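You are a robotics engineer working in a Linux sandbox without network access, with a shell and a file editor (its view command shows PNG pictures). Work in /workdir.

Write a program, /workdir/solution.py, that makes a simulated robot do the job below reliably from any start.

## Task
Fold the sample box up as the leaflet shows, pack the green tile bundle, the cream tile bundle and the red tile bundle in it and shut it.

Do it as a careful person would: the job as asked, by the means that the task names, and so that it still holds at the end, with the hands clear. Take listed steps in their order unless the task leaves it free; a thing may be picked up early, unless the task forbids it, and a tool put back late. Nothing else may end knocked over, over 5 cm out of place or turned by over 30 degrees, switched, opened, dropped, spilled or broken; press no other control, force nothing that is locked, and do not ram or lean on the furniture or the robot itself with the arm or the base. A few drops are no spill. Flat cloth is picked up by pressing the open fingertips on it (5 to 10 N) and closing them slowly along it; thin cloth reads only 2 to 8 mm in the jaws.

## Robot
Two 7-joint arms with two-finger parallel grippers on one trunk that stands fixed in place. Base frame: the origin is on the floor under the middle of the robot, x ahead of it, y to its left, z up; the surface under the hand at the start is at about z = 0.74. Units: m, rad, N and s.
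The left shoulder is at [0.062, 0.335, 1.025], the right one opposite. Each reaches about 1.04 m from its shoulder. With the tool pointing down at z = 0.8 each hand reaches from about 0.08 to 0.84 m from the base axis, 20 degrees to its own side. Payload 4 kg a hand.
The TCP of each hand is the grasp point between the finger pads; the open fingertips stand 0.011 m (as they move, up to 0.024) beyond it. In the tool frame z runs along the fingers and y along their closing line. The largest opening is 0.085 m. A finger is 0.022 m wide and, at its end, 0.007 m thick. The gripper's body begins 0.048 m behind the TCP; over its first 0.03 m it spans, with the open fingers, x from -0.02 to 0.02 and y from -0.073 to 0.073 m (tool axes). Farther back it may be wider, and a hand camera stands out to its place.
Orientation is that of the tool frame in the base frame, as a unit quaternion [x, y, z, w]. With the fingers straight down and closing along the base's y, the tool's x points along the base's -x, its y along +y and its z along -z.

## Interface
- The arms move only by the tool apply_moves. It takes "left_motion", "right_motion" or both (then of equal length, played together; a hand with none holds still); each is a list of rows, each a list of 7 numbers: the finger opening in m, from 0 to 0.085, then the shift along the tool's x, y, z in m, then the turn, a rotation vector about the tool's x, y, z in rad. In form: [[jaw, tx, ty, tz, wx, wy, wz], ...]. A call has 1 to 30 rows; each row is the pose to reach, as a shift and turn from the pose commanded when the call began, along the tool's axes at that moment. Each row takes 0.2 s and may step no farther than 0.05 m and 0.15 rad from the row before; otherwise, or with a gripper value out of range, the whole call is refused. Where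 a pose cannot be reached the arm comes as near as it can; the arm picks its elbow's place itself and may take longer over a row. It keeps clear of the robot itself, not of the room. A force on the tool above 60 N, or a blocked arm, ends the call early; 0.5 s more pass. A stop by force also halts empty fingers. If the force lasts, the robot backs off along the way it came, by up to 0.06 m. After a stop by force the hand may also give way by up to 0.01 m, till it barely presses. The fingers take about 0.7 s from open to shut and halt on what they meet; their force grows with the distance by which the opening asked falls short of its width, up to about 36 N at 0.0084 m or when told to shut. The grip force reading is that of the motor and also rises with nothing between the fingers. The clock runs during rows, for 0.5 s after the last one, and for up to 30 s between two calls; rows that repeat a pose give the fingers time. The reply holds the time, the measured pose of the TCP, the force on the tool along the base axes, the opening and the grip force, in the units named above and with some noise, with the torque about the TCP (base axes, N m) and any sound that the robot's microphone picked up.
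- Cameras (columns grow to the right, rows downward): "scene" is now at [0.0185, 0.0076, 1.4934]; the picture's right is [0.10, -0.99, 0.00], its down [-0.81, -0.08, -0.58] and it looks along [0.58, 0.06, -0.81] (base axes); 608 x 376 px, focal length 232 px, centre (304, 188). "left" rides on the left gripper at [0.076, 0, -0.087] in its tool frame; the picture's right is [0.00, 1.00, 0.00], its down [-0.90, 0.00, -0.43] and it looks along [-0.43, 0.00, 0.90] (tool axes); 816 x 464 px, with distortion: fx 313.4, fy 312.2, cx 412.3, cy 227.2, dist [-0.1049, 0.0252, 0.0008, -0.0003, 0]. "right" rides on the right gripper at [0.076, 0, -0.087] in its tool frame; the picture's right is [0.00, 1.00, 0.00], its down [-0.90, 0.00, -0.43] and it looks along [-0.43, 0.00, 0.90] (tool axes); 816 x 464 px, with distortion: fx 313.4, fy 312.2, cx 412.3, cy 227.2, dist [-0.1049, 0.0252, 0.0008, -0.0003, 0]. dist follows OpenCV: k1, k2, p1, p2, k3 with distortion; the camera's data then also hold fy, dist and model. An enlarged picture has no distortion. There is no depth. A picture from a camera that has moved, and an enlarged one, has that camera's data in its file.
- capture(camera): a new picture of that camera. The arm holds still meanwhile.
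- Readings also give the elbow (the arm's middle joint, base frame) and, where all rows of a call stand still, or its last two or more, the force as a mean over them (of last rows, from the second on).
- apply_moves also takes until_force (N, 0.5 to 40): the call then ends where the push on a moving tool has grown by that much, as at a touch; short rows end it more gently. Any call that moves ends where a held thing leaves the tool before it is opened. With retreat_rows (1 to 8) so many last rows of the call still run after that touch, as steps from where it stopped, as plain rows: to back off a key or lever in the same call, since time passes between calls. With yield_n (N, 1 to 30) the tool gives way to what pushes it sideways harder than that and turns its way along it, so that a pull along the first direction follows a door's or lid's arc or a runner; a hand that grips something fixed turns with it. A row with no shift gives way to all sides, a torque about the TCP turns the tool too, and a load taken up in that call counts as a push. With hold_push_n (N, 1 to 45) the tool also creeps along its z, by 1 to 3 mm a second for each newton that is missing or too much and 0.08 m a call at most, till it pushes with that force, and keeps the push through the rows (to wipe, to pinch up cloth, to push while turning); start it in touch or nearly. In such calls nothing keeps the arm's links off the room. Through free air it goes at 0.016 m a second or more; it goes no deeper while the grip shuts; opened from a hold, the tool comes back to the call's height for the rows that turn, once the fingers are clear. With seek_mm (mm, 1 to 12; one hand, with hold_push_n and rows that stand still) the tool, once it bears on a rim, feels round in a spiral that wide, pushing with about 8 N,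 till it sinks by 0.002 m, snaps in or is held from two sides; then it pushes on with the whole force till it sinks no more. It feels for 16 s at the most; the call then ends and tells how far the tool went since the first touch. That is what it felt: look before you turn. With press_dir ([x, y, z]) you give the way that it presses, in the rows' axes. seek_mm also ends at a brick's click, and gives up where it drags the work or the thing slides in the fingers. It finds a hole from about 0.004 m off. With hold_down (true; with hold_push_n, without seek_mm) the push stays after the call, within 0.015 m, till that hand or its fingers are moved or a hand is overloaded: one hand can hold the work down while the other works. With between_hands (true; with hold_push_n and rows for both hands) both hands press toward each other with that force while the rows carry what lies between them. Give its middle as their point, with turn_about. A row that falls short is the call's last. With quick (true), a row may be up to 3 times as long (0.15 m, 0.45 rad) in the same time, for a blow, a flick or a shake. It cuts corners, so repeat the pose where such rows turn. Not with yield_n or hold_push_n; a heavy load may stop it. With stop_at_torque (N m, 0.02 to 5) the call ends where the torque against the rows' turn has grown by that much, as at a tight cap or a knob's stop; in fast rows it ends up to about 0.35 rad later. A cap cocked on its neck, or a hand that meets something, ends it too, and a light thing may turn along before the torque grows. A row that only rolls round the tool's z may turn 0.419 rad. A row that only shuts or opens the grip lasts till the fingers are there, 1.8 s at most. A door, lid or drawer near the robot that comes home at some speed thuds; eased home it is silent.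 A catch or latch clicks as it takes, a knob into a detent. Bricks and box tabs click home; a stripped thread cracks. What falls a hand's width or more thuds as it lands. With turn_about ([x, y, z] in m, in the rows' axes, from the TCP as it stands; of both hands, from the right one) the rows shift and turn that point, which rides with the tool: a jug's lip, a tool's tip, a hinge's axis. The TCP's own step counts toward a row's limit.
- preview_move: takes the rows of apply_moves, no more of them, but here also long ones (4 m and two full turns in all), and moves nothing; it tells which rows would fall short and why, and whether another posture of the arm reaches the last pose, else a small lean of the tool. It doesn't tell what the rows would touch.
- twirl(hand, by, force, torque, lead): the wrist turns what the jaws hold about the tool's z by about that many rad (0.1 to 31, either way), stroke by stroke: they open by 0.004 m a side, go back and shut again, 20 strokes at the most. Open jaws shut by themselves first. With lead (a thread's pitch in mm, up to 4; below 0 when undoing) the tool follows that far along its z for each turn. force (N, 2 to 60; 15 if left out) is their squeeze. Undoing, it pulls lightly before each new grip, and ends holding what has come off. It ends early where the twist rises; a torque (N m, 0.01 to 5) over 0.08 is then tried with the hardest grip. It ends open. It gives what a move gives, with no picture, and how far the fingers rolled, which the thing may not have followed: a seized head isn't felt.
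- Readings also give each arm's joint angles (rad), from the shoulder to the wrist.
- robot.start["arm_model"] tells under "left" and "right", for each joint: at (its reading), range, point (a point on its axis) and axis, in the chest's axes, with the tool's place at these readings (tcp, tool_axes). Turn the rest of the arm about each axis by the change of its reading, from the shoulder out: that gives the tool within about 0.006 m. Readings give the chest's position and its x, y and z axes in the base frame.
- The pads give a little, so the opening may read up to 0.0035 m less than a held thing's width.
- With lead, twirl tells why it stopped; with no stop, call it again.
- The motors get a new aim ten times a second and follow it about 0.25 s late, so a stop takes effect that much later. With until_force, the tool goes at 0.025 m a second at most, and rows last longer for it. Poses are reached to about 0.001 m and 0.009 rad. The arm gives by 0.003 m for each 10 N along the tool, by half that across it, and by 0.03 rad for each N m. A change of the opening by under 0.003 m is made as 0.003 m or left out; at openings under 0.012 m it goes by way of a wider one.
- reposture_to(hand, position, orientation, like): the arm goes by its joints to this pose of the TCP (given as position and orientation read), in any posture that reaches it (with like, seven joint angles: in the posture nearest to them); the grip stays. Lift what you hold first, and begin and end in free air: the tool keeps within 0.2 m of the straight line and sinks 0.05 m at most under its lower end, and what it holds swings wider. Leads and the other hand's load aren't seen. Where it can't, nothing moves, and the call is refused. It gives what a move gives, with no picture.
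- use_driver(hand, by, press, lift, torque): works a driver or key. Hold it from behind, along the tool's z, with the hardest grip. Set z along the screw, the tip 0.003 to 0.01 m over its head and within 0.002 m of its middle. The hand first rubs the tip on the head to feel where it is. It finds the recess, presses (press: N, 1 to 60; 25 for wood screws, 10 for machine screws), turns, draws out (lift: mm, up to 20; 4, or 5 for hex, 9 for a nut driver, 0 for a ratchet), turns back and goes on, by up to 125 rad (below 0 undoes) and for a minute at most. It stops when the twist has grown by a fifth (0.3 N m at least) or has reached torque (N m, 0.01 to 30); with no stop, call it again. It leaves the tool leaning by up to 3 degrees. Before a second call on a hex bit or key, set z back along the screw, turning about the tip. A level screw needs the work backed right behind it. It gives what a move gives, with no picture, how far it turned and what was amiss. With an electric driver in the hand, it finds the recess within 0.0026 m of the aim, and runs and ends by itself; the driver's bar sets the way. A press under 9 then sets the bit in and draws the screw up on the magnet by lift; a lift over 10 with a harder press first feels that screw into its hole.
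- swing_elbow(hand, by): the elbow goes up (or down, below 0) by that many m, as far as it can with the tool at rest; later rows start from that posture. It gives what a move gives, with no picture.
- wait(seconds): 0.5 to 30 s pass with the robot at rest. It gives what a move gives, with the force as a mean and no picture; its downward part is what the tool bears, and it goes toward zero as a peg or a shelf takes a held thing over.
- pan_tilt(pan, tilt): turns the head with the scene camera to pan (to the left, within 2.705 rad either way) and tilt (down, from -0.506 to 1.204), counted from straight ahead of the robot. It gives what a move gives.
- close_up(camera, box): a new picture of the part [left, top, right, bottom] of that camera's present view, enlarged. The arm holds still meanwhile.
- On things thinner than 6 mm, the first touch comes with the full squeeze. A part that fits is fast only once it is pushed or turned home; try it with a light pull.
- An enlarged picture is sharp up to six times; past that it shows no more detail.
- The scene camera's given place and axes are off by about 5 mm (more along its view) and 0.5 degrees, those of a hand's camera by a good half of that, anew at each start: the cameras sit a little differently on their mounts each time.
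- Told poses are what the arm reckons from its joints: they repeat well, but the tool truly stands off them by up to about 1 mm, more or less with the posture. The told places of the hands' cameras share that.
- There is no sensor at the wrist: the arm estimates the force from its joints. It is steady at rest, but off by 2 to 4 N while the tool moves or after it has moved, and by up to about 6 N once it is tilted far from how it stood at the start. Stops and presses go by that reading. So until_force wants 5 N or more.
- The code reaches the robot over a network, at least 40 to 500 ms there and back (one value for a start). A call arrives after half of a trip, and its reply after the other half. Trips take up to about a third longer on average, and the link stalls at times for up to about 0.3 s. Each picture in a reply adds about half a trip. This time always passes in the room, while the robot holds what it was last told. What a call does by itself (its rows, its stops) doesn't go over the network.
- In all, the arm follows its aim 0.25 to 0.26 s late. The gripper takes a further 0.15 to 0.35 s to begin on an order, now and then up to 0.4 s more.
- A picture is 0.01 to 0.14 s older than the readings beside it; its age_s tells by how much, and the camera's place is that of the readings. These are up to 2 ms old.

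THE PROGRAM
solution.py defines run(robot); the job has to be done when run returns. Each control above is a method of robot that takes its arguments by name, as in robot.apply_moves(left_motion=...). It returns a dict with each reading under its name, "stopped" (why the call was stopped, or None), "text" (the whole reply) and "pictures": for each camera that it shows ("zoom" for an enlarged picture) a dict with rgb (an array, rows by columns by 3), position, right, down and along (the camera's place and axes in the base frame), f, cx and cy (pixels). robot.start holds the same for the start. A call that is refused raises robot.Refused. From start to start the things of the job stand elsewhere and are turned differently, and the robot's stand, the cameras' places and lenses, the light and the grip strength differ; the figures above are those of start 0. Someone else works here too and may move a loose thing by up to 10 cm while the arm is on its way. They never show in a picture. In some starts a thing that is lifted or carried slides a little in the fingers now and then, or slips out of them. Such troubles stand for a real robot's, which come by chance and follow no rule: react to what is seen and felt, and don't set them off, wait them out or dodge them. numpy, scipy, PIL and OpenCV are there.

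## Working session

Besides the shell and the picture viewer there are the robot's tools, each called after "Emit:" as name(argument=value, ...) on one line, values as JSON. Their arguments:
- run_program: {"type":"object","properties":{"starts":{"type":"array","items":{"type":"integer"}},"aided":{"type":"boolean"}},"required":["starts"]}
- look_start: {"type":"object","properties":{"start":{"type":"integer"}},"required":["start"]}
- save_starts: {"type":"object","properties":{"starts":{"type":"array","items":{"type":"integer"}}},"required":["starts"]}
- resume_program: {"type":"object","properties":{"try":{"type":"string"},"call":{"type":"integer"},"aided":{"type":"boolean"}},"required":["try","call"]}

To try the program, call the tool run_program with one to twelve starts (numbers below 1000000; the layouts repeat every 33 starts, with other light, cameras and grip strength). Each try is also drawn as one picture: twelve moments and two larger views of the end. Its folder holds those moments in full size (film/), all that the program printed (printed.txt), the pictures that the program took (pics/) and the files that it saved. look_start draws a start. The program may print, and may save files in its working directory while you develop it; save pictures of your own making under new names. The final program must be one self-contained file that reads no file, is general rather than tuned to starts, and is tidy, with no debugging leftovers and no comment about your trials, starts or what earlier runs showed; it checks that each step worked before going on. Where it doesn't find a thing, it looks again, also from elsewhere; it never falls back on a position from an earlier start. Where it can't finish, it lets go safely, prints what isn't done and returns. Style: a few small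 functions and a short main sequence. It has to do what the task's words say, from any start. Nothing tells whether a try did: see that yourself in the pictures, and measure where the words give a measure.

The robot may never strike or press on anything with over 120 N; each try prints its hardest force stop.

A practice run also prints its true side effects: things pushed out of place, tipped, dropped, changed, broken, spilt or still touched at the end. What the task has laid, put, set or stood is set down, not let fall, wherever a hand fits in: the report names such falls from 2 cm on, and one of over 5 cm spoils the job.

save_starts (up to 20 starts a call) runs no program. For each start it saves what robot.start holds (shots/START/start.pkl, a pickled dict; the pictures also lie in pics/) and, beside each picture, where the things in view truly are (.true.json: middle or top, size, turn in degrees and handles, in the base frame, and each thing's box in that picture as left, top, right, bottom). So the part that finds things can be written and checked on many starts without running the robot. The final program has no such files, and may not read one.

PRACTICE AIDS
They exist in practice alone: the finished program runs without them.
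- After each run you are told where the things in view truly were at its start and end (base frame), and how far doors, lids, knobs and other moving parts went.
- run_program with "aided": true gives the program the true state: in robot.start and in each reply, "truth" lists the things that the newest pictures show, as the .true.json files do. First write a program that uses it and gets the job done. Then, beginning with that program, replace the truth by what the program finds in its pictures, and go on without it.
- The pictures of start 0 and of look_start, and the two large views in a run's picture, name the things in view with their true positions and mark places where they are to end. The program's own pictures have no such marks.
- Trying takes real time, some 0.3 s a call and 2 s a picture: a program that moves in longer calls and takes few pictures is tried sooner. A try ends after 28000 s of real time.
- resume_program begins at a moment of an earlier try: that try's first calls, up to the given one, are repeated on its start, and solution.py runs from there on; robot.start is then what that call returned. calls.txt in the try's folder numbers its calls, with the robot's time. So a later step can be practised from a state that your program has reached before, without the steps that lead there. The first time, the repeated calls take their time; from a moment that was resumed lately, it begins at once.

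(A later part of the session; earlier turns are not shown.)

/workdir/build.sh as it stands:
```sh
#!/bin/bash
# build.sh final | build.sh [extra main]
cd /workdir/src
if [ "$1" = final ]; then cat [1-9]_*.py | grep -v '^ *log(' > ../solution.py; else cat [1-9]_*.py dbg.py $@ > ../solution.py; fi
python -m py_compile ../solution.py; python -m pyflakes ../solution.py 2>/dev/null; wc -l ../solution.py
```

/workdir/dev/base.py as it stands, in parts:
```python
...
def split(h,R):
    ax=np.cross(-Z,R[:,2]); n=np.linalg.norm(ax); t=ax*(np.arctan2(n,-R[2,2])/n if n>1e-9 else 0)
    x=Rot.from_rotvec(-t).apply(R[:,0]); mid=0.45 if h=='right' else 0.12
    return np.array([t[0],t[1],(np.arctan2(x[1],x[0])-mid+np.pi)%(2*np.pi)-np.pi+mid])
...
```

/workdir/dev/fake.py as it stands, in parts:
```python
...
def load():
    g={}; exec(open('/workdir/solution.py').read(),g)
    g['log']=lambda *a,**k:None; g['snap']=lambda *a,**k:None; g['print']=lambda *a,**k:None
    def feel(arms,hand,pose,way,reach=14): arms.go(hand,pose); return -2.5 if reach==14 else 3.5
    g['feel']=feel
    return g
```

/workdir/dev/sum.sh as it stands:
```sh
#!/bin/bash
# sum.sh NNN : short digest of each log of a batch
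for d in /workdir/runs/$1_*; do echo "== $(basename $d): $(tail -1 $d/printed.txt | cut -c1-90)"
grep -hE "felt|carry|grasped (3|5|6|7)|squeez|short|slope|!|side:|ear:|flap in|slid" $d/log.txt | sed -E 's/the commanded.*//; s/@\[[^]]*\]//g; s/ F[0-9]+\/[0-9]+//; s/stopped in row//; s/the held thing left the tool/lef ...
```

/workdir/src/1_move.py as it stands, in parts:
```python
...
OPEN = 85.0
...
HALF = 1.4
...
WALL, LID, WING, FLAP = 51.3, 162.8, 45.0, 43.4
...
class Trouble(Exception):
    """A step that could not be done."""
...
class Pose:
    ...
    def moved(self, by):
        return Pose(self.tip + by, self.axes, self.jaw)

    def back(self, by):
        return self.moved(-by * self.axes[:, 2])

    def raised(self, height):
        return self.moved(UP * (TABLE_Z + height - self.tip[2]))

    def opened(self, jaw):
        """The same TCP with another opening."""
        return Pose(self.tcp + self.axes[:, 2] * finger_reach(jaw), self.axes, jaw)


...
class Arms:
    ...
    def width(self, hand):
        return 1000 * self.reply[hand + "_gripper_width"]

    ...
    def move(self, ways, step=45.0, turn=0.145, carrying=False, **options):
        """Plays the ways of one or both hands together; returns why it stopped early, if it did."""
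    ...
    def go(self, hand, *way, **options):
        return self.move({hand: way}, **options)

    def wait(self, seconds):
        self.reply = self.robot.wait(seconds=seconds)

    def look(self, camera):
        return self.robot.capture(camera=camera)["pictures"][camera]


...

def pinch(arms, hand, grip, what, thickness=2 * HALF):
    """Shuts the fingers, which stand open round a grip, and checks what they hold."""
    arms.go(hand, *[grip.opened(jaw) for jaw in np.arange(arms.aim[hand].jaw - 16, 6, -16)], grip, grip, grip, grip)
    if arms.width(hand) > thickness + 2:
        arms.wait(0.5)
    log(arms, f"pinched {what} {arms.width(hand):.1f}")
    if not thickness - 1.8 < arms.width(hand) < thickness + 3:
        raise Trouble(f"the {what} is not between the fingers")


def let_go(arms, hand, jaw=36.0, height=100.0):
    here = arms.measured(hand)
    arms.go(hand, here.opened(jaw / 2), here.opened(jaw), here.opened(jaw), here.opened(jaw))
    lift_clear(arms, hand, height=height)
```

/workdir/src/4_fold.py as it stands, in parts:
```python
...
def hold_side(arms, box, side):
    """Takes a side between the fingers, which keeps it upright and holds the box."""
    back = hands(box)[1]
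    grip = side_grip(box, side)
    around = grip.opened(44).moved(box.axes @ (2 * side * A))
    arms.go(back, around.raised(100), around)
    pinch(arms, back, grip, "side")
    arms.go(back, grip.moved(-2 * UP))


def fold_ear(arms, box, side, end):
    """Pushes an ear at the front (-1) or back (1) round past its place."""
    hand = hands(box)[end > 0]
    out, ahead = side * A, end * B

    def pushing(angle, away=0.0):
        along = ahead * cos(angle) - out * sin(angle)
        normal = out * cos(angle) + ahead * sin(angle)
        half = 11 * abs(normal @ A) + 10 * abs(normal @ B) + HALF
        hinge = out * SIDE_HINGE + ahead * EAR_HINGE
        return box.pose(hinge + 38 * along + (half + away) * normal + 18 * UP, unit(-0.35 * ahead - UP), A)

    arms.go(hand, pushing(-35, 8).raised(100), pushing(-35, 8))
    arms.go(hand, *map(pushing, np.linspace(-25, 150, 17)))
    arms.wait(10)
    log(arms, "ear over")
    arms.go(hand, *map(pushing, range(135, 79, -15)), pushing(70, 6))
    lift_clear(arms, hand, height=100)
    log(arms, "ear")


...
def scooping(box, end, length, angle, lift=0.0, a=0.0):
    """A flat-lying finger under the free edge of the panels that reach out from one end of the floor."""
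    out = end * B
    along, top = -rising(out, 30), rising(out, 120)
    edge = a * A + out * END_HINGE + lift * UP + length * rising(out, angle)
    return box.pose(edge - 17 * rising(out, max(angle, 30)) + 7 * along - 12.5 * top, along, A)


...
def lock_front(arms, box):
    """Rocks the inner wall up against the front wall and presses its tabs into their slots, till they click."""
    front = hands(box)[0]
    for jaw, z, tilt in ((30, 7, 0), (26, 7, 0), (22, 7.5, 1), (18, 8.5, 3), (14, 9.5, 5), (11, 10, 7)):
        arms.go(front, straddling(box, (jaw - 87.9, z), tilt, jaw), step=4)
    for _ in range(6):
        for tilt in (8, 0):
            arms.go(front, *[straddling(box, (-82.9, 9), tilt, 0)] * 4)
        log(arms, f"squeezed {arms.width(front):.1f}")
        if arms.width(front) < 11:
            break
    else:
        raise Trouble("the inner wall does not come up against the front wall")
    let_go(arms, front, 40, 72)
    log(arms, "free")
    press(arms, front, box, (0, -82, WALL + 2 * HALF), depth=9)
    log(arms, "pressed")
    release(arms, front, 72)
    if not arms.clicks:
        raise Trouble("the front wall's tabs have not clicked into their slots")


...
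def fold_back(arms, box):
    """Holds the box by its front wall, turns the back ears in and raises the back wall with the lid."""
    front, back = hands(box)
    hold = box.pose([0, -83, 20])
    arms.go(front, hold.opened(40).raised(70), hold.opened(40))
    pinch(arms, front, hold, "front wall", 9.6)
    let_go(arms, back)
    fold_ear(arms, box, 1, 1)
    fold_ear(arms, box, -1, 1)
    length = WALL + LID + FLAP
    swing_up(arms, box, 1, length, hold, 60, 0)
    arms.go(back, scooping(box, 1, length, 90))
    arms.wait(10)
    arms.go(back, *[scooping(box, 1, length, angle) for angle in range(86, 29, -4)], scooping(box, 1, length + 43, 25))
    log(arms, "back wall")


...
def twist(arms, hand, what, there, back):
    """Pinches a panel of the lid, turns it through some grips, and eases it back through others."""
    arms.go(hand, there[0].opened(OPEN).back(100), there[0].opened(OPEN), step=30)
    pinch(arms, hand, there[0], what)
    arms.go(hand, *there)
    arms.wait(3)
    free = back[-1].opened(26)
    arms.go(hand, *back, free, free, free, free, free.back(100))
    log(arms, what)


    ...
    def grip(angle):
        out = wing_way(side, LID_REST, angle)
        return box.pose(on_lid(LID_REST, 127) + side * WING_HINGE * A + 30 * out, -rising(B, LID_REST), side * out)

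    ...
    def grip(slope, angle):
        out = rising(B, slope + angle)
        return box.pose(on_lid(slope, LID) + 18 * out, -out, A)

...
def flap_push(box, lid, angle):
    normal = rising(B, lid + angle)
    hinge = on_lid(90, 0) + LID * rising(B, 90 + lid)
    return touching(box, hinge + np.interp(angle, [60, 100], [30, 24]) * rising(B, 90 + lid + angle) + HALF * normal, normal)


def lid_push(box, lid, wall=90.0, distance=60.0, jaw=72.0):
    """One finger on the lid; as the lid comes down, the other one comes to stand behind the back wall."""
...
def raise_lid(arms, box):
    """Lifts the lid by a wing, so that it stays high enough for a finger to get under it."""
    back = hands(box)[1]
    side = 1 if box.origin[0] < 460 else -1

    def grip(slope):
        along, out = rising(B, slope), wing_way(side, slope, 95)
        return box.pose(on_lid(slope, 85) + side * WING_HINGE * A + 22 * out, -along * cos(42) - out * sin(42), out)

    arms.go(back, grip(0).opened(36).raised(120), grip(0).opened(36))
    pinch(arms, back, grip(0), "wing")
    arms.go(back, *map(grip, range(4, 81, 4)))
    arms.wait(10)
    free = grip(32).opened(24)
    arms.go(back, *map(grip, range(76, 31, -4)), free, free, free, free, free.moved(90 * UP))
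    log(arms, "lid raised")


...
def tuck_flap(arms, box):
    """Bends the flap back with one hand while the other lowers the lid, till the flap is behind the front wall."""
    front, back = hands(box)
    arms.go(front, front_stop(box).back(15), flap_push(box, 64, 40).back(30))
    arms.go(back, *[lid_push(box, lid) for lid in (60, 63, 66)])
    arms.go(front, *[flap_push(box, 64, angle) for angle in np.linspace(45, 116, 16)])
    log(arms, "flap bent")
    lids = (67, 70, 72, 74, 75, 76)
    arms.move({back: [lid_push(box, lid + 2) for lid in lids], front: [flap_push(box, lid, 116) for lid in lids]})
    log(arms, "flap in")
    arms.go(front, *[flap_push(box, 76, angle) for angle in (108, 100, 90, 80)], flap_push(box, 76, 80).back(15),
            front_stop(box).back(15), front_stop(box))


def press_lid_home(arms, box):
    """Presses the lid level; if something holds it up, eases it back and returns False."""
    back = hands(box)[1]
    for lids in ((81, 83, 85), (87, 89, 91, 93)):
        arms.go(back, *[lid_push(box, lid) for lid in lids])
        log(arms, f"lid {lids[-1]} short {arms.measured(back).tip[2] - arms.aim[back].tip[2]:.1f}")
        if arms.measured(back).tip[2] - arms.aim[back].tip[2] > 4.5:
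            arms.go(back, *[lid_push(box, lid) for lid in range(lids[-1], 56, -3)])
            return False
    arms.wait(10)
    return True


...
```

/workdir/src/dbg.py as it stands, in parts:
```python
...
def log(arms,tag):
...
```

Emit:
resume_program(try="041_start4", call=236, aided=true)

```text
start 4: the program ran to its end; ended at 619 s after 4 calls; force stops 0; side effects: sb box front is still touched; sb box back is still touched; sb box lid is still touched; picture: runs/042_start4/film.png
truly, at the start (base frame, m): sample box middle [0.542, 0.135, 0.741], turned 170.0 degrees; green tile bundle middle [0.569, 0.418, 0.749], turned 132.0 degrees; sample box inside top [0.541, 0.133, 0.743], turned 170.0 degrees; cream tile bundle middle [0.633, 0.523, 0.749], turned 109.0 degrees; red tile bundle middle [0.621, -0.32, 0.749], turned -107.0 degrees; sample box lid middle [0.503, -0.081, 0.741], turned to 0.0 degrees (shut 90.0, open 0.0); sample box left lid wing middle [0.598, -0.101, 0.741], turned to 0.0 degrees (shut 90.0, open 0.0); sample box lid flap middle [0.486, -0.182, 0.741], turned to 0.0 degrees (shut 90.0, open 0.0); sample box back wall middle [0.522, 0.025, 0.741], turned to -0.0 degrees (shut 90.0, open 0.0); sample box right lid wing middle [0.407, -0.067, 0.741], turned to 0.0 degrees (shut 90.0, open 0.0); sample box left back ear middle [0.628, 0.006, 0.741], turned to 0.0 degrees (shut 90.0, open 0.0); sample box right back ear middle [0.417, 0.044, 0.741], turned to 0.0 degrees (shut 90.0, open 0.0); sample box right front ear middle [0.456, 0.265, 0.741], turned to -0.0 degrees (shut 90.0, open 0.0); sample box left side middle [0.647, 0.116, 0.741], turned to -0.0 degrees (shut 90.0, open 0.0); sample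 box inner wall middle [0.571, 0.302, 0.741], turned to -0.0 degrees (shut 90.0, open 0.0); sample box wall top middle [0.566, 0.274, 0.741], turned to -0.0 degrees (shut 90.0, open 0.0)
truly, at the end (base frame, m): sample box middle [0.473, 0.071, 0.741], turned 180.0 degrees; sample box wall top middle [0.473, 0.155, 0.793], turned to 85.2 degrees (shut 90.0, open 0.0); sample box front wall middle [0.473, 0.158, 0.767], turned to 89.4 degrees (shut 90.0, open 0.0); sample box lid flap middle [0.473, 0.145, 0.814], turned to 91.5 degrees (shut 90.0, open 0.0); sample box inner wall middle [0.473, 0.151, 0.768], turned to 94.0 degrees (shut 90.0, open 0.0); sample box back wall middle [0.472, -0.016, 0.767], turned to 87.9 degrees (shut 90.0, open 0.0); sample box lid middle [0.473, 0.062, 0.813], turned to 77.2 degrees (shut 90.0, open 0.0); sample box left front ear middle [0.526, 0.155, 0.767], turned to 89.6 degrees (shut 90.0, open 0.0); sample box right back ear middle [0.419, -0.012, 0.767], turned to 89.5 degrees (shut 90.0, open 0.0); sample box left back ear middle [0.526, -0.012, 0.767], turned to 89.5 degrees (shut 90.0, open 0.0); sample box right lid wing middle [0.397, 0.07, 0.795], turned to 94.7 degrees (shut 90.0, open 0.0); sample box left lid wing middle [0.549, 0.07, 0.795], turned to 93.4 degrees (shut 90.0, open 0.0); sample box right side middle [0.391, 0.072, 0.767], turned to 89.5 degrees (shut 90.0, open 0.0); sample box left side middle [0.555, 0.071, 0.767], turned to 89.6 degrees (shut 90.0, open 0.0); leaflet middle [0.877, -0.065, 0.873], turned -95.0 degrees
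truly, parts that move: sample box lid turns from 90 (shut) to 0 (open) degrees: 0 at the start, -2.5 to 78.7 on the way, 77.2 at the end; sample box left lid wing turns from 90 (shut) to 0 (open) degrees: 0 at the start, -0.1 to 156.8 on the way, 93.4 at the end; sample box lid flap turns from 90 (shut) to 0 (open) degrees: 0 at the start, -0.1 to 100.3 on the way, 91.5 at the end; sample box back wall turns from 90 (shut) to 0 (open) degrees: -0 at the start, -1.7 to 90.5 on the way, 87.9 at the end; sample box right lid wing turns from 90 (shut) to 0 (open) degrees: 0 at the start, 0 to 159.4 on the way, 94.7 at the end; sample box left back ear turns from 90 (shut) to 0 (open) degrees: 0 at the start, -27.9 to 144.7 on the way, 89.5 at the end; sample box right back ear turns from 90 (shut) to 0 (open) degrees: 0 at the start, -31 to 146.4 on the way, 89.5 at the end; sample box right front ear turns from 90 (shut) to 0 (open) degrees: -0 at the start, -31.1 to 148.4 on the way, 89.6 at the end
```

```bash
cd /workdir; python - <<'EOF'
p='src/4_fold.py'; s=open(p).read()
s=s.replace('''    lids = (67, 70, 72, 74, 75, 76)
    arms.move({back: [lid_push(box, lid + 2) for lid in lids], front: [flap_push(box, lid, 116) for lid in lids]})
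''','''    arms.move({back: [lid_push(box, lid) for lid in (69, 72, 75, 77, 79, 81, 82)],
               front: [flap_push(box, lid, 116) for lid in (67, 70, 72, 74, 75, 76, 77)]})
''')
s=s.replace("*[flap_push(box, 76, angle) for angle in (108, 100, 90, 80)], flap_push(box, 76, 80).back(15)","*[flap_push(box, 77, angle) for angle in (108, 100, 92)], flap_push(box, 76, 80).back(15)")
s=s.replace("((81, 83, 85), (87, 89, 91, 93))","((83, 85), (87, 89, 91, 93))")
s=s.replace("(0, -82, WALL + 2 * HALF), depth=9)","(0, -82, WALL + 2 * HALF), depth=13)")
s=s.replace('''    arms.go(back, scooping(box, 1, length, 90))
''','''    arms.go(back, *[scooping(box, 1, length, angle) for angle in (90, 93, 95)])
''').replace("for angle in range(86, 29, -4)]","for angle in range(90, 29, -4)]")
s=s.replace('''    arms.wait(10)
    arms.go(back, *[scooping(box, 1, length, angle) for angle in range(90''','''    arms.wait(10)
    log(arms, f"held {arms.look('scene') and ''}")
    arms.go(back, *[scooping(box, 1, length, angle) for angle in range(90''')
s=s.replace('''    log(arms, "back wall")''','''    log(arms, f"back wall {arms.look('scene') and ''}")''')
open(p,'w').write(s)
EOF
./build.sh
python - <<'EOF'
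import glob,re
for f in sorted(glob.glob('/workdir/runs/0[34]*/log.txt')):
    L=open(f).read().split('\n'); held=False; out=[]
    for i,l in enumerate(L[1:]):
        if re.search(r'grasped 4[5-9]',l): held=True; continue
        m=re.findall(r'(green|cream|red)@(\[[^]]*\])',l)
        if m and not held: out.append((l.split()[0],l.split()[1],m))
        if m and 'carry' not in l or re.match(r'\d+ (green|cream|red) \[',l): held=False
    if out: print(f[14:-8],out)
EOF
```

```text
1200 ../solution.py
037_start15 [('18', 'grasped', [('green', '[595 163 749]')])]
040_start1 [('32', 'grasped', [('cream', '[648 369 749]')])]
041_start11 [('622', 'flap', [('cream', '[489  89 752]')])]
```

Emit:
run_program(starts=[14,15,17,18,19,5], aided=true)

```text
start 14: the program ran to its end; ended at 747 s after 262 calls; force stops 0; side effects: none; picture: runs/043_start14/film.png
truly, at the start (base frame, m): sample box middle [0.573, -0.029, 0.741], turned -28.0 degrees; green tile bundle middle [0.454, 0.295, 0.749], turned 160.0 degrees; sample box inside top [0.574, -0.028, 0.743], turned -28.0 degrees; cream tile bundle middle [0.651, 0.347, 0.749], turned -151.0 degrees; red tile bundle middle [0.467, -0.336, 0.749], turned 108.0 degrees; sample box left front ear middle [0.426, -0.079, 0.741], turned to -0.0 degrees (shut 90.0, open 0.0); sample box left lid wing middle [0.591, 0.213, 0.741], turned to 0.0 degrees (shut 90.0, open 0.0); sample box wall top middle [0.507, -0.154, 0.741], turned to -0.0 degrees (shut 90.0, open 0.0); sample box inner wall middle [0.494, -0.179, 0.741], turned to -0.0 degrees (shut 90.0, open 0.0); sample box front wall middle [0.52, -0.128, 0.741], turned to -0.0 degrees (shut 90.0, open 0.0); sample box left back ear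 middle [0.531, 0.12, 0.741], turned to 0.0 degrees (shut 90.0, open 0.0); sample box left side middle [0.478, 0.021, 0.741], turned to -0.0 degrees (shut 90.0, open 0.0); sample box right front ear middle [0.615, -0.179, 0.741], turned to -0.0 degrees (shut 90.0, open 0.0); sample box lid middle [0.675, 0.165, 0.741], turned to 0.0 degrees (shut 90.0, open 0.0); sample box back wall middle [0.625, 0.07, 0.741], turned to -0.0 degrees (shut 90.0, open 0.0); sample box lid flap middle [0.723, 0.255, 0.741], turned to 0.0 degrees (shut 90.0, open 0.0)
truly, at the end (base frame, m): sample box middle [0.475, -0.071, 0.741], turned 0.0 degrees; green tile bundle middle [0.505, -0.093, 0.752], turned 180.0 degrees; sample box inside top [0.475, -0.069, 0.743], turned 0.0 degrees; cream tile bundle middle [0.446, -0.092, 0.752], turned -180.0 degrees; red tile bundle middle [0.473, -0.032, 0.752], turned 180.0 degrees
truly, parts that move: sample box left front ear turns from 90 (shut) to 0 (open) degrees: -0 at the start, -38.8 to 149.8 on the way, 89.6 at the end; sample box left lid wing turns from 90 (shut) to 0 (open) degrees: 0 at the start, 0 to 160.5 on the way, 94.8 at the end; sample box wall top turns from 90 (shut) to 0 (open) degrees: -0 at the start, -0 to 98.4 on the way, 92.9 at the end; sample box inner wall turns from 90 (shut) to 0 (open) degrees: -0 at the start, -0 to 109.1 on the way, 86.3 at the end; sample box front wall turns from 90 (shut) to 0 (open) degrees: -0 at the start, -0 to 90.6 on the way, 89.5 at the end; sample box left back ear turns from 90 (shut) to 0 (open) degrees: 0 at the start, -38.8 to 146.7 on the way, 89.5 at the end; sample box left side turns from 90 (shut) to 0 (open) degrees: -0 at the start, -0.1 to 149.3 on the way,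 89.7 at the end; sample box right front ear turns from 90 (shut) to 0 (open) degrees: -0 at the start, -30.1 to 144.7 on the way, 89.6 at the end
The box is folded, packed and shut.

start 15: the program ran to its end; ended at 703 s after 278 calls; force stops 0; side effects: none; picture: runs/043_start15/film.png
truly, at the start (base frame, m): sample box middle [0.543, -0.088, 0.741], turned 150.0 degrees; green tile bundle middle [0.507, 0.207, 0.749], turned -96.0 degrees; sample box inside top [0.542, -0.09, 0.743], turned 150.0 degrees; cream tile bundle middle [0.588, 0.288, 0.749], turned -66.0 degrees; red tile bundle middle [0.598, -0.533, 0.749], turned 40.0 degrees; sample box right front ear middle [0.507, 0.063, 0.741], turned to -0.0 degrees (shut 90.0, open 0.0); sample box inner wall middle [0.628, 0.058, 0.741], turned to -0.0 degrees (shut 90.0, open 0.0); sample box wall top middle [0.614, 0.034, 0.741], turned to -0.0 degrees (shut 90.0, open 0.0); sample box front wall middle [0.599, 0.009, 0.741], turned to -0.0 degrees (shut 90.0, open 0.0); sample box back wall middle [0.487, -0.186, 0.741], turned to -0.0 degrees (shut 90.0, open 0.0); sample box lid middle [0.433, -0.278, 0.741], turned to 0.0 degrees (shut 90.0, open 0.0); sample box left back ear middle [0.58, -0.239, 0.741], turned to 0.0 degrees (shut 90.0, open 0.0); sample box right side middle [0.45, -0.035, 0.741], turned to -0.0 degrees (shut 90.0, open 0.0); sample box left lid wing middle [0.515, -0.33, 0.741], turned to 0.0 degrees (shut 90.0, open 0.0); sample box right back ear middle [0.394, -0.132, 0.741], turned to 0.0 degrees (shut 90.0, open 0.0); sample box right lid wing middle [0.348, -0.233, 0.741], turned to 0.0 degrees (shut 90.0, open 0.0)
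truly, at the end (base frame, m): sample box middle [0.417, 0.07, 0.741], turned -180.0 degrees; green tile bundle middle [0.446, 0.092, 0.752], turned -90.0 degrees; sample box inside top [0.417, 0.069, 0.743], turned -180.0 degrees; cream tile bundle middle [0.386, 0.091, 0.752], turned -90.0 degrees
truly, parts that move: sample box right front ear turns from 90 (shut) to 0 (open) degrees: -0 at the start, -27.9 to 150.2 on the way, 89.6 at the end; sample box inner wall turns from 90 (shut) to 0 (open) degrees: -0 at the start, -0 to 108.3 on the way, 87.8 at the end; sample box wall top turns from 90 (shut) to 0 (open) degrees: -0 at the start, -0.1 to 98.3 on the way, 91.4 at the end; sample box front wall turns from 90 (shut) to 0 (open) degrees: -0 at the start, -0 to 90.6 on the way, 89.4 at the end; sample box back wall turns from 90 (shut) to 0 (open) degrees: -0 at the start, -0 to 90.5 on the way, 87.6 at the end; sample box lid turns from 90 (shut) to 0 (open) degrees: 0 at the start, -3.7 to 93.2 on the way, 93.2 at the end; sample box left back ear turns from 90 (shut) to 0 (open) degrees: 0 at the start, -36 to 145.3 on the way, 89.5 at the end; sample box right side turns from 90 (shut) to 0 (open) degrees: -0 at the start, -0 to 146.7 on the way, 89.7 at the end
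The box is folded, packed and shut.

start 17: the program ran to its end; ended at 722 s after 287 calls; force stops 0; side effects: none; picture: runs/043_start17/film.png
truly, at the start (base frame, m): sample box middle [0.54, 0.127, 0.741], turned -173.0 degrees; green tile bundle middle [0.548, 0.365, 0.749], turned -149.0 degrees; sample box inside top [0.54, 0.125, 0.743], turned -173.0 degrees; cream tile bundle middle [0.645, 0.355, 0.749], turned 58.0 degrees; red tile bundle middle [0.424, -0.441, 0.749], turned -126.0 degrees; sample box right lid wing middle [0.472, -0.106, 0.741], turned to 0.0 degrees (shut 90.0, open 0.0); sample box right back ear middle [0.448, 0.003, 0.741], turned to 0.0 degrees (shut 90.0, open 0.0); sample box lid middle [0.567, -0.091, 0.741], turned to 0.0 degrees (shut 90.0, open 0.0); sample box back wall middle [0.554, 0.015, 0.741], turned to -0.0 degrees (shut 90.0, open 0.0); sample box lid flap middle [0.58, -0.192, 0.741], turned to 0.0 degrees (shut 90.0, open 0.0); sample box inner wall middle [0.518, 0.295, 0.741], turned to -0.0 degrees (shut 90.0, open 0.0); sample box right side middle [0.433, 0.113, 0.741], turned to -0.0 degrees (shut 90.0, open 0.0); sample box right front ear middle [0.42, 0.225, 0.741], turned to -0.0 degrees (shut 90.0, open 0.0); sample box wall top middle [0.522, 0.267, 0.741], turned to -0.0 degrees (shut 90.0, open 0.0); sample box left lid wing middle [0.664, -0.082, 0.741], turned to 0.0 degrees (shut 90.0, open 0.0); sample box front wall middle [0.526, 0.238, 0.741], turned to -0.0 degrees (shut 90.0, open 0.0)
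truly, at the end (base frame, m): sample box middle [0.416, 0.072, 0.741], turned -180.0 degrees; green tile bundle middle [0.447, 0.094, 0.752], turned -179.0 degrees; sample box inside top [0.416, 0.07, 0.743], turned -180.0 degrees; cream tile bundle middle [0.387, 0.093, 0.752], turned 90.0 degrees
truly, parts that move: sample box right lid wing turns from 90 (shut) to 0 (open) degrees: 0 at the start, -0.2 to 161.1 on the way, 96 at the end; sample box right back ear turns from 90 (shut) to 0 (open) degrees: 0 at the start, -28.8 to 146.8 on the way, 89.5 at the end; sample box lid turns from 90 (shut) to 0 (open) degrees: 0 at the start, -2 to 94.3 on the way, 94.3 at the end; sample box back wall turns from 90 (shut) to 0 (open) degrees: -0 at the start, -0 to 90.5 on the way, 87.7 at the end; sample box lid flap turns from 90 (shut) to 0 (open) degrees: 0 at the start, 0 to 102.5 on the way, 85.4 at the end; sample box inner wall turns from 90 (shut) to 0 (open) degrees: -0 at the start, -0 to 108.1 on the way, 87.2 at the end; sample box right side turns from 90 (shut) to 0 (open) degrees: -0 at the start, -0.1 to 147 on the way, 89.6 at the end; sample box right front ear turns from 90 (shut) to 0 (open) degrees: -0 at the start, -28.8 to 147.7 on the way, 89.6 at the end
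The box is folded, packed and shut.

start 18: the program ran to its end; ended at 275 s after 124 calls; force stops 0; side effects: none; picture: runs/043_start18/film.png
truly, at the start (base frame, m): sample box middle [0.645, 0.087, 0.741], turned -179.0 degrees; green tile bundle middle [0.828, 0.253, 0.749], turned -120.0 degrees; sample box inside top [0.645, 0.085, 0.743], turned -179.0 degrees; cream tile bundle middle [0.798, 0.365, 0.749], turned -137.0 degrees; red tile bundle middle [0.693, -0.38, 0.749], turned -117.0 degrees; sample box right front ear middle [0.537, 0.198, 0.741], turned to -0.0 degrees (shut 90.0, open 0.0); sample box right back ear middle [0.539, -0.026, 0.741], turned to 0.0 degrees (shut 90.0, open 0.0); sample box right lid wing middle [0.551, -0.137, 0.741], turned to 0.0 degrees (shut 90.0, open 0.0); sample box inner wall middle [0.643, 0.256, 0.741], turned to -0.0 degrees (shut 90.0, open 0.0); sample box wall top middle [0.644, 0.228, 0.741], turned to -0.0 degrees (shut 90.0, open 0.0); sample box front wall middle [0.644, 0.199, 0.741], turned to -0.0 degrees (shut 90.0, open 0.0); sample box right side middle [0.538, 0.085, 0.741], turned to -0.0 degrees (shut 90.0, open 0.0); sample box lid middle [0.648, -0.133, 0.741], turned to 0.0 degrees (shut 90.0, open 0.0); sample box back wall middle [0.646, -0.026, 0.741], turned to -0.0 degrees (shut 90.0, open 0.0); sample box lid flap middle [0.649, -0.235, 0.741], turned to 0.0 degrees (shut 90.0, open 0.0); sample box left front ear middle [0.751, 0.2, 0.741], turned to -0.0 degrees (shut 90.0, open 0.0)
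truly, at the end (base frame, m): sample box middle [0.522, 0.071, 0.741], turned 180.0 degrees; green tile bundle middle [0.828, 0.253, 0.749], turned -120.0 degrees; sample box inside top [0.522, 0.069, 0.743], turned 180.0 degrees; cream tile bundle middle [0.798, 0.365, 0.749], turned -137.0 degrees; red tile bundle middle [0.693, -0.38, 0.749], turned -117.0 degrees; sample box wall top middle [0.522, 0.155, 0.792], turned to 93.2 degrees (shut 90.0, open 0.0); sample box front wall middle [0.522, 0.158, 0.767], turned to 89.5 degrees (shut 90.0, open 0.0); sample box inner wall middle [0.522, 0.151, 0.767], turned to 86.0 degrees (shut 90.0, open 0.0); sample box right back ear middle [0.431, -0.039, 0.767], turned to -20.0 degrees (shut 90.0, open 0.0); sample box left front ear middle [0.574, 0.155, 0.767], turned to 89.6 degrees (shut 90.0, open 0.0); sample box right front ear middle [0.471, 0.155, 0.766], turned to 89.6 degrees (shut 90.0, open 0.0); sample box right side middle [0.441, 0.071, 0.767], turned to 91.5 degrees (shut 90.0, open 0.0); sample box left side middle [0.604, 0.071, 0.767], turned to 89.6 degrees (shut 90.0, open 0.0); sample box back wall middle [0.522, -0.041, 0.742], turned to 0.0 degrees (shut 90.0, open 0.0); sample box left back ear middle [0.609, -0.04, 0.767], turned to -11.4 degrees (shut 90.0, open 0.0); sample box right lid wing middle [0.425, -0.151, 0.742], turned to 0.1 degrees (shut 90.0, open 0.0)
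truly, parts that move: sample box right front ear turns from 90 (shut) to 0 (open) degrees: -0 at the start, -41.5 to 146.9 on the way, 89.6 at the end; sample box right back ear turns from 90 (shut) to 0 (open) degrees: 0 at the start, -41.4 to 0 on the way, -20 at the end; sample box right lid wing turns from 90 (shut) to 0 (open) degrees: 0 at the start, 0 to 0.1 on the way, 0.1 at the end; sample box inner wall turns from 90 (shut) to 0 (open) degrees: -0 at the start, -0 to 108 on the way, 86 at the end; sample box wall top turns from 90 (shut) to 0 (open) degrees: -0 at the start, -0 to 97.9 on the way, 93.2 at the end; sample box front wall turns from 90 (shut) to 0 (open) degrees: -0 at the start, -0 to 90.6 on the way, 89.5 at the end; sample box right side turns from 90 (shut) to 0 (open) degrees: -0 at the start, -0.2 to 150 on the way, 91.5 at the end; sample box lid turns from 90 (shut) to 0 (open) degrees: 0 at the start, -0.3 to 0.1 on the way, -0 at the end
Stopped because the front wall is not between the fingers. Not done: folding the box, packing the tile bundles, shutting the lid.

start 19: the program ran to its end; ended at 700 s after 244 calls; force stops 0; side effects: none; picture: runs/043_start19/film.png
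truly, at the start (base frame, m): sample box middle [0.52, -0.004, 0.741], turned 169.0 degrees; green tile bundle middle [0.467, 0.259, 0.749], turned -129.0 degrees; sample box inside top [0.52, -0.005, 0.743], turned 169.0 degrees; cream tile bundle middle [0.558, 0.342, 0.749], turned 95.0 degrees; red tile bundle middle [0.404, -0.498, 0.749], turned 159.0 degrees; sample box lid middle [0.477, -0.219, 0.741], turned to 0.0 degrees (shut 90.0, open 0.0); sample box inner wall middle [0.554, 0.163, 0.741], turned to -0.0 degrees (shut 90.0, open 0.0); sample box wall top middle [0.548, 0.135, 0.741], turned to -0.0 degrees (shut 90.0, open 0.0); sample box left lid wing middle [0.571, -0.241, 0.741], turned to 0.0 degrees (shut 90.0, open 0.0); sample box back wall middle [0.498, -0.114, 0.741], turned to -0.0 degrees (shut 90.0, open 0.0); sample box front wall middle [0.543, 0.106, 0.741], turned to -0.0 degrees (shut 90.0, open 0.0); sample box right front ear middle [0.438, 0.128, 0.741], turned to -0.0 degrees (shut 90.0, open 0.0); sample box left back ear middle [0.603, -0.134, 0.741], turned to 0.0 degrees (shut 90.0, open 0.0); sample box right lid wing middle [0.381, -0.203, 0.741], turned to 0.0 degrees (shut 90.0, open 0.0); sample box lid flap middle [0.456, -0.319, 0.741], turned to 0.0 degrees (shut 90.0, open 0.0); sample box right back ear middle [0.393, -0.092, 0.741], turned to 0.0 degrees (shut 90.0, open 0.0)
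truly, at the end (base frame, m): sample box middle [0.421, 0.071, 0.741], turned -180.0 degrees; green tile bundle middle [0.45, 0.092, 0.752], turned -90.0 degrees; sample box inside top [0.421, 0.069, 0.743], turned -180.0 degrees; cream tile bundle middle [0.39, 0.093, 0.752], turned 90.0 degrees
truly, parts that move: sample box lid turns from 90 (shut) to 0 (open) degrees: 0 at the start, -2.2 to 93.8 on the way, 93.8 at the end; sample box inner wall turns from 90 (shut) to 0 (open) degrees: -0 at the start, -0 to 109.2 on the way, 87.2 at the end; sample box wall top turns from 90 (shut) to 0 (open) degrees: -0 at the start, -0.1 to 97.9 on the way, 92 at the end; sample box left lid wing turns from 90 (shut) to 0 (open) degrees: 0 at the start, 0 to 159 on the way, 94.7 at the end; sample box back wall turns from 90 (shut) to 0 (open) degrees: -0 at the start, -0 to 90.5 on the way, 87.6 at the end; sample box front wall turns from 90 (shut) to 0 (open) degrees: -0 at the start, -0 to 90.5 on the way, 89.5 at the end; sample box right front ear turns from 90 (shut) to 0 (open) degrees: -0 at the start, -29.3 to 146.8 on the way, 89.6 at the end; sample box left back ear turns from 90 (shut) to 0 (open) degrees: 0 at the start, -36.4 to 146.5 on the way, 89.4 at the end
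The box is folded, packed and shut.

start 5: the program ran to its end; ended at 739 s after 270 calls; force stops 0; side effects: none; picture: runs/043_start5/film.png
truly, at the start (base frame, m): sample box middle [0.659, -0.008, 0.741], turned 3.0 degrees; green tile bundle middle [0.6, 0.468, 0.749], turned -20.0 degrees; sample box inside top [0.659, -0.006, 0.743], turned 3.0 degrees; cream tile bundle middle [0.745, 0.443, 0.749], turned -166.0 degrees; red tile bundle middle [0.773, -0.304, 0.749], turned -90.0 degrees; sample box left front ear middle [0.557, -0.125, 0.741], turned to -0.0 degrees (shut 90.0, open 0.0); sample box left side middle [0.552, -0.012, 0.741], turned to -0.0 degrees (shut 90.0, open 0.0); sample box wall top middle [0.666, -0.149, 0.741], turned to -0.0 degrees (shut 90.0, open 0.0); sample box front wall middle [0.664, -0.12, 0.741], turned to -0.0 degrees (shut 90.0, open 0.0); sample box inner wall middle [0.667, -0.177, 0.741], turned to -0.0 degrees (shut 90.0, open 0.0); sample box lid flap middle [0.645, 0.314, 0.741], turned to 0.0 degrees (shut 90.0, open 0.0); sample box left lid wing middle [0.553, 0.211, 0.741], turned to 0.0 degrees (shut 90.0, open 0.0); sample box lid middle [0.65, 0.212, 0.741], turned to 0.0 degrees (shut 90.0, open 0.0); sample box left back ear middle [0.548, 0.099, 0.741], turned to 0.0 degrees (shut 90.0, open 0.0); sample box right front ear middle [0.771, -0.115, 0.741], turned to -0.0 degrees (shut 90.0, open 0.0); sample box right lid wing middle [0.746, 0.219, 0.741], turned to 0.0 degrees (shut 90.0, open 0.0)
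truly, at the end (base frame, m): sample box middle [0.515, -0.071, 0.741], turned 0.0 degrees; green tile bundle middle [0.547, -0.093, 0.752], turned 0.0 degrees; sample box inside top [0.515, -0.07, 0.743], turned 0.0 degrees; cream tile bundle middle [0.487, -0.093, 0.752], turned 180.0 degrees
truly, parts that move: sample box left front ear turns from 90 (shut) to 0 (open) degrees: -0 at the start, -34.6 to 146.7 on the way, 89.6 at the end; sample box left side turns from 90 (shut) to 0 (open) degrees: -0 at the start, -0.8 to 148.3 on the way, 89.6 at the end; sample box wall top turns from 90 (shut) to 0 (open) degrees: -0 at the start, -0 to 98.2 on the way, 88.2 at the end; sample box front wall turns from 90 (shut) to 0 (open) degrees: -0 at the start, -0 to 90.6 on the way, 89.4 at the end; sample box inner wall turns from 90 (shut) to 0 (open) degrees: -0 at the start, -0 to 108 on the way, 91 at the end; sample box lid flap turns from 90 (shut) to 0 (open) degrees: 0 at the start, 0 to 101.1 on the way, 86 at the end; sample box left lid wing turns from 90 (shut) to 0 (open) degrees: 0 at the start, 0 to 160.8 on the way, 94.8 at the end; sample box lid turns from 90 (shut) to 0 (open) degrees: 0 at the start, -2.2 to 93.9 on the way, 93.9 at the end
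The box is folded, packed and shut.
```

```bash
cd /workdir; dev/sum.sh 043; sed -n '/felt/,$p' runs/043_start18/log.txt | cut -c1-130; grep -h "pinched front\|pinched wing\|pinched flap" runs/04[013]_*/log.txt | awk '{print $3,$4,$5}' | cut -d: -f1 | sort | uniq -c | tr '\n' ';'
```

```text
== 043_start14: The box is folded, packed and shut.
(-1, 1)|(1, 1)|felt 1.5:|felt 5.9:|side: LS=89 |side: RS=88|ear: RFE=85|ear: LFE=88|squeezed 9.2: IW=109 WT=71 |ear: RBE=86|ear: LBE=87|flap in: LID=82 FL=100|! 720 6 (left hand): left; |lid 85 short 0.3: BW=87 LID=88 FL=90|lid 93 short 1.1: LID=94 FL=86 |shut, slope 3.0:|
== 043_start15: The box is folded, packed and shut.
(1, -1)|(1, -1)|(1, -1)|(1, 1)|felt 1.8:|felt 4.4:|side: RS=87|side: LS=88|ear: LFE=85|ear: RFE=89|! 324 2 (left hand): left; |squeezed 9.2: IW=108 WT=72 |ear: LBE=86|ear: RBE=87|flap in: LID=82|lid 85 short 2.2: BW=88 LID=85 FL=93|lid 93 short 2.0: LID=93 FL=87|shut, slope -1.0:|
== 043_start17: The box is folded, packed and shut.
! 22 1 (left hand): the force on the tool changed by as much as was asked; |(1, 1)|(-1, 1)|(1, 1)|felt 3.8:|felt 4.9:|side: RS=88|side: LS=88|ear: LFE=86|ear: RFE=88|! 283 2 (left hand): left; |squeezed 9.2: IW=108 WT=72|ear: LBE=86|ear: RBE=87|! 549 1 (left hand): the force on the tool changed by as much as was asked; |! 571 22 (right hand): left; |carry stopped 38.1: red|! 595 19 (right hand): left; |carry stopped 38.4: red|flap in: BW=86 LID=82 FL=102|! 698 5 (right hand): left; |lid 85 short 0.4: LID=87 FL=91|lid 93 short 0.3: LID=94 FL=86|shut, slope -1.0:|
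== 043_start18: Stopped because the front wall is not between the fingers. Not done: folding the box, pack
(1, 1)|(-1, 1)|(1, 1)|felt 3.3:|felt 6.0:|side: RS=89 |side: LS=86|ear: LFE=85|ear: RFE=86 |! 239 1 (left hand): left; |! 240 1 (left hand): left; |! 244 1 (left hand): left; |squeezed 9.2: IW=108 WT=72 |! 270 3 (left hand): left; |
== 043_start19: The box is folded, packed and shut.
(1, -1)|(1, 1)|felt 2.9:|felt 4.7:|side: RS=88|side: LS=88|ear: LFE=86|ear: RFE=86|squeezed 9.2: IW=109 WT=71|ear: LBE=87|ear: RBE=86|flap in: LID=80 FL=102|lid 85 short 1.8: BW=88 LID=84 FL=93|lid 93 short 1.4: LID=93 FL=86|shut, slope -2.0:|
== 043_start5: The box is folded, packed and shut.
(1, 1)|(1, -1)|(1, 1)|felt 2.4:|felt 5.9:|side: LS=88|side: RS=87|ear: RFE=86|ear: LFE=86|! 297 1 (right hand): left; |squeezed 9.1: IW=108 WT=72 |ear: RBE=85|ear: LBE=87|flap in: LID=81 FL=101|! 712 6 (left hand): left; |lid 85 short 0.7: BW=89 LID=84 FL=94|lid 93 short -0.0: LID=93 FL=87|shut, slope 0.0:|
63 felt 3.3: F16/6
68 up: BW=15 FW=2 LFE=2 LS=54 RS=8 @[557  72 -93  56] F19/3
80 far side started: BW=-0 LS=22 RS=1 @[522  70 -90   0]
88 felt 6.0: F19/6
98 over: FW=0 RBE=-19 RFE=-19 RS=144 F18/19
114 side: RS=89 @[524  70 -90   0] F19/3
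128 over: LBE=-12 LFE=-12 LS=141 @[522  69 -90   0] F19/15
145 side: LS=86 F19/4
156 pinched side 2.8: LS=90
174 ear over: LFE=143
178 ear: LFE=85
186 pinched side 2.8: LS=87
203 ear over: RFE=146
207 ear: RFE=86 @[524  70 -90   0]
210 lifted: RS=64 @[518  69 -90  18]
217 lowered: FW=16 IW=7 RS=82 WT=8 @[524  69 -90   0]
222 raised: FW=84 IW=3 LFE=89 RFE=88 WT=4
227 top: FW=91 IW=12 LFE=96 RFE=93 RS=90 WT=72 @[524  67 -91   0]
235 drooped: IW=49 LFE=90 LS=90 RFE=90 WT=98 @[524  69 -90   0]
   ! 239 stopped in row 1 (left hand): the held thing left the tool; the commanded pose is now the measured one
   ! 240 stopped in row 1 (left hand): the held thing left the tool; the commanded pose is now the measured one
   ! 244 stopped in row 1 (left hand): the held thing left the tool; the commanded pose is now the measured one
252 squeezed 9.2: IW=108 WT=72 @[524  71 -90   0]
255 free: IW=102 WT=77
   ~ 258 heard: click, click
258 pressed: IW=92 WT=88 F21/5
267 pinched front wall 42.0: IW=86 WT=93 @[522  75 -89   0] F10/4
   ! 270 stopped in row 3 (left hand): the held thing left the tool; the commanded pose is now the measured one
      1 flap 2.6;      6 flap 2.7;      5 flap 2.8;      5 flap 2.9;      1 flap 3.2;      1 front wall 42.0;      3 front wall 9.5;      8 front wall 9.6;      7 front wall 9.7;      2 wing 2.6;     20 wing 2.7;     14 wing 2.8;     12 wing 2.9;      2 wing 3.2;      3 wing 3.3;
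```

```bash
cd /workdir; sed -n '/^55[0-9] /,/pinched wing/p' runs/043_start17/log.txt | cut -c1-150; grep -hE "held :|back wall :" runs/043_start1[45]/log.txt; python - <<'EOF'
import pickle,glob
for f in sorted(glob.glob('/workdir/runs/043_start1[45]/look_0[34]*scene.pkl')):
    T=pickle.load(open(f,'rb'))[1]; print(f[-35:],{t['name'][11:]:round(t['now']) for t in T if t['name'] in('sample box back wall','sample box lid')})
p='src/1_move.py'; s=open(p).read()
old=s[s.index('def pinch('):s.index('def let_go(')]
new='''def pinch(arms, hand, ready, grip, what, thickness=2 * HALF):
    """Goes from an open pose clear of a panel to a grip on it, and checks what the fingers hold."""
    for _ in range(3):
        arms.go(hand, ready, ready, ready)
        arms.go(hand, grip.opened(ready.jaw), step=30)
        arms.go(hand, *[grip.opened(jaw) for jaw in np.arange(ready.jaw - 16, 6, -16)], grip, grip, grip, grip)
        if arms.width(hand) > thickness + 2:
            arms.go(hand, grip, grip, grip)
        log(arms, f"pinched {what} {arms.width(hand):.1f}")
        if thickness - 1.8 < arms.width(hand) < thickness + 3:
            return
        arms.go(hand, *[grip.opened(ready.jaw)] * 4)
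    raise Trouble(f"the {what} is not between the fingers")


'''
s=s.replace(old,new); open(p,'w').write(s)
p='src/4_fold.py'; s=open(p).read()
def rep(a,b):
    global s
    assert a in s,a
    s=s.replace(a,b)
rep('''    around = grip.opened(44).moved(box.axes @ (2 * side * A))
    arms.go(back, around.raised(100), around)
    pinch(arms, back, grip, "side")
''','''    pinch(arms, back, grip.opened(44).raised(100), grip, "side")
''')
rep('''    arms.go(front, hold.opened(40).raised(70), hold.opened(40))
    pinch(arms, front, hold, "front wall", 9.6)
''','''    pinch(arms, front, hold.opened(40).raised(72), hold, "front wall", 9.6)
''')
rep('''    arms.go(hand, there[0].opened(OPEN).back(100), there[0].opened(OPEN), step=30)
    pinch(arms, hand, there[0], what)
''','''    pinch(arms, hand, there[0].opened(OPEN).back(100), there[0], what)
''')
rep('''    arms.go(back, grip(0).opened(36).raised(120), grip(0).opened(36))
    pinch(arms, back, grip(0), "wing")
''','''    pinch(arms, back, grip(0).opened(36).raised(120), grip(0), "wing")
''')
rep('''    log(arms, f"held {arms.look('scene') and ''}")
''','')
rep('''f"back wall {arms.look('scene') and ''}"''','"back wall"')
open(p,'w').write(s)
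EOF
./build.sh
```

```text
554 cream [385.4  90.8   0. ] 0.34: cream@[390  92 752]
561 red [ 421.2 -512.8    1. ] 0.25:
566 grasped 47.9:
   ! 571 stopped in row 22 (right hand): the held thing left the tool; the commanded pose is now the measured one
571 carry stopped 38.1: red@[ 422 -471  749]
578 red [ 396.1 -434.5    1. ] -0.00:
582 survey edge 327.0 None {'green': array([446.7,  90.2,   0. ]), 'cream': array([385.4,  90.8,   0. ]), 'red': array([ 426. , -468.5,    0. ])}:
585 red [ 422.8 -468.8    0. ] 0.29:
590 grasped 47.9:
   ! 595 stopped in row 19 (right hand): the held thing left the tool; the commanded pose is now the measured one
595 carry stopped 38.4: red@[ 419 -387  749]
601 red [ 421.1 -352.5   -0.1] 0.06:
606 survey edge 327.0 None {'green': array([446.7,  90.2,   0. ]), 'cream': array([385.4,  90.8,   0. ]), 'red': array([ 423.2, -384.5,   -0. ])}:
610 red [ 420.2 -384.2   -0. ] 0.28:
615 grasped 47.9:
631 red [415.2  26.8   0. ] 0.28: red@[418  28 752]
650 pinched wing 2.7:
434 held : LID=7
440 back wall : LID=-1
424 held : LID=7
428 back wall : LID=-0
s/043_start14/look_0434.5_scene.pkl {'lid': 7}
s/043_start14/look_0440.5_scene.pkl {'lid': -1, 'back wall': 38}
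s/043_start15/look_0423.8_scene.pkl {'lid': 7}
s/043_start15/look_0428.5_scene.pkl {'lid': 0, 'back wall': 39}
1199 ../solution.py
```

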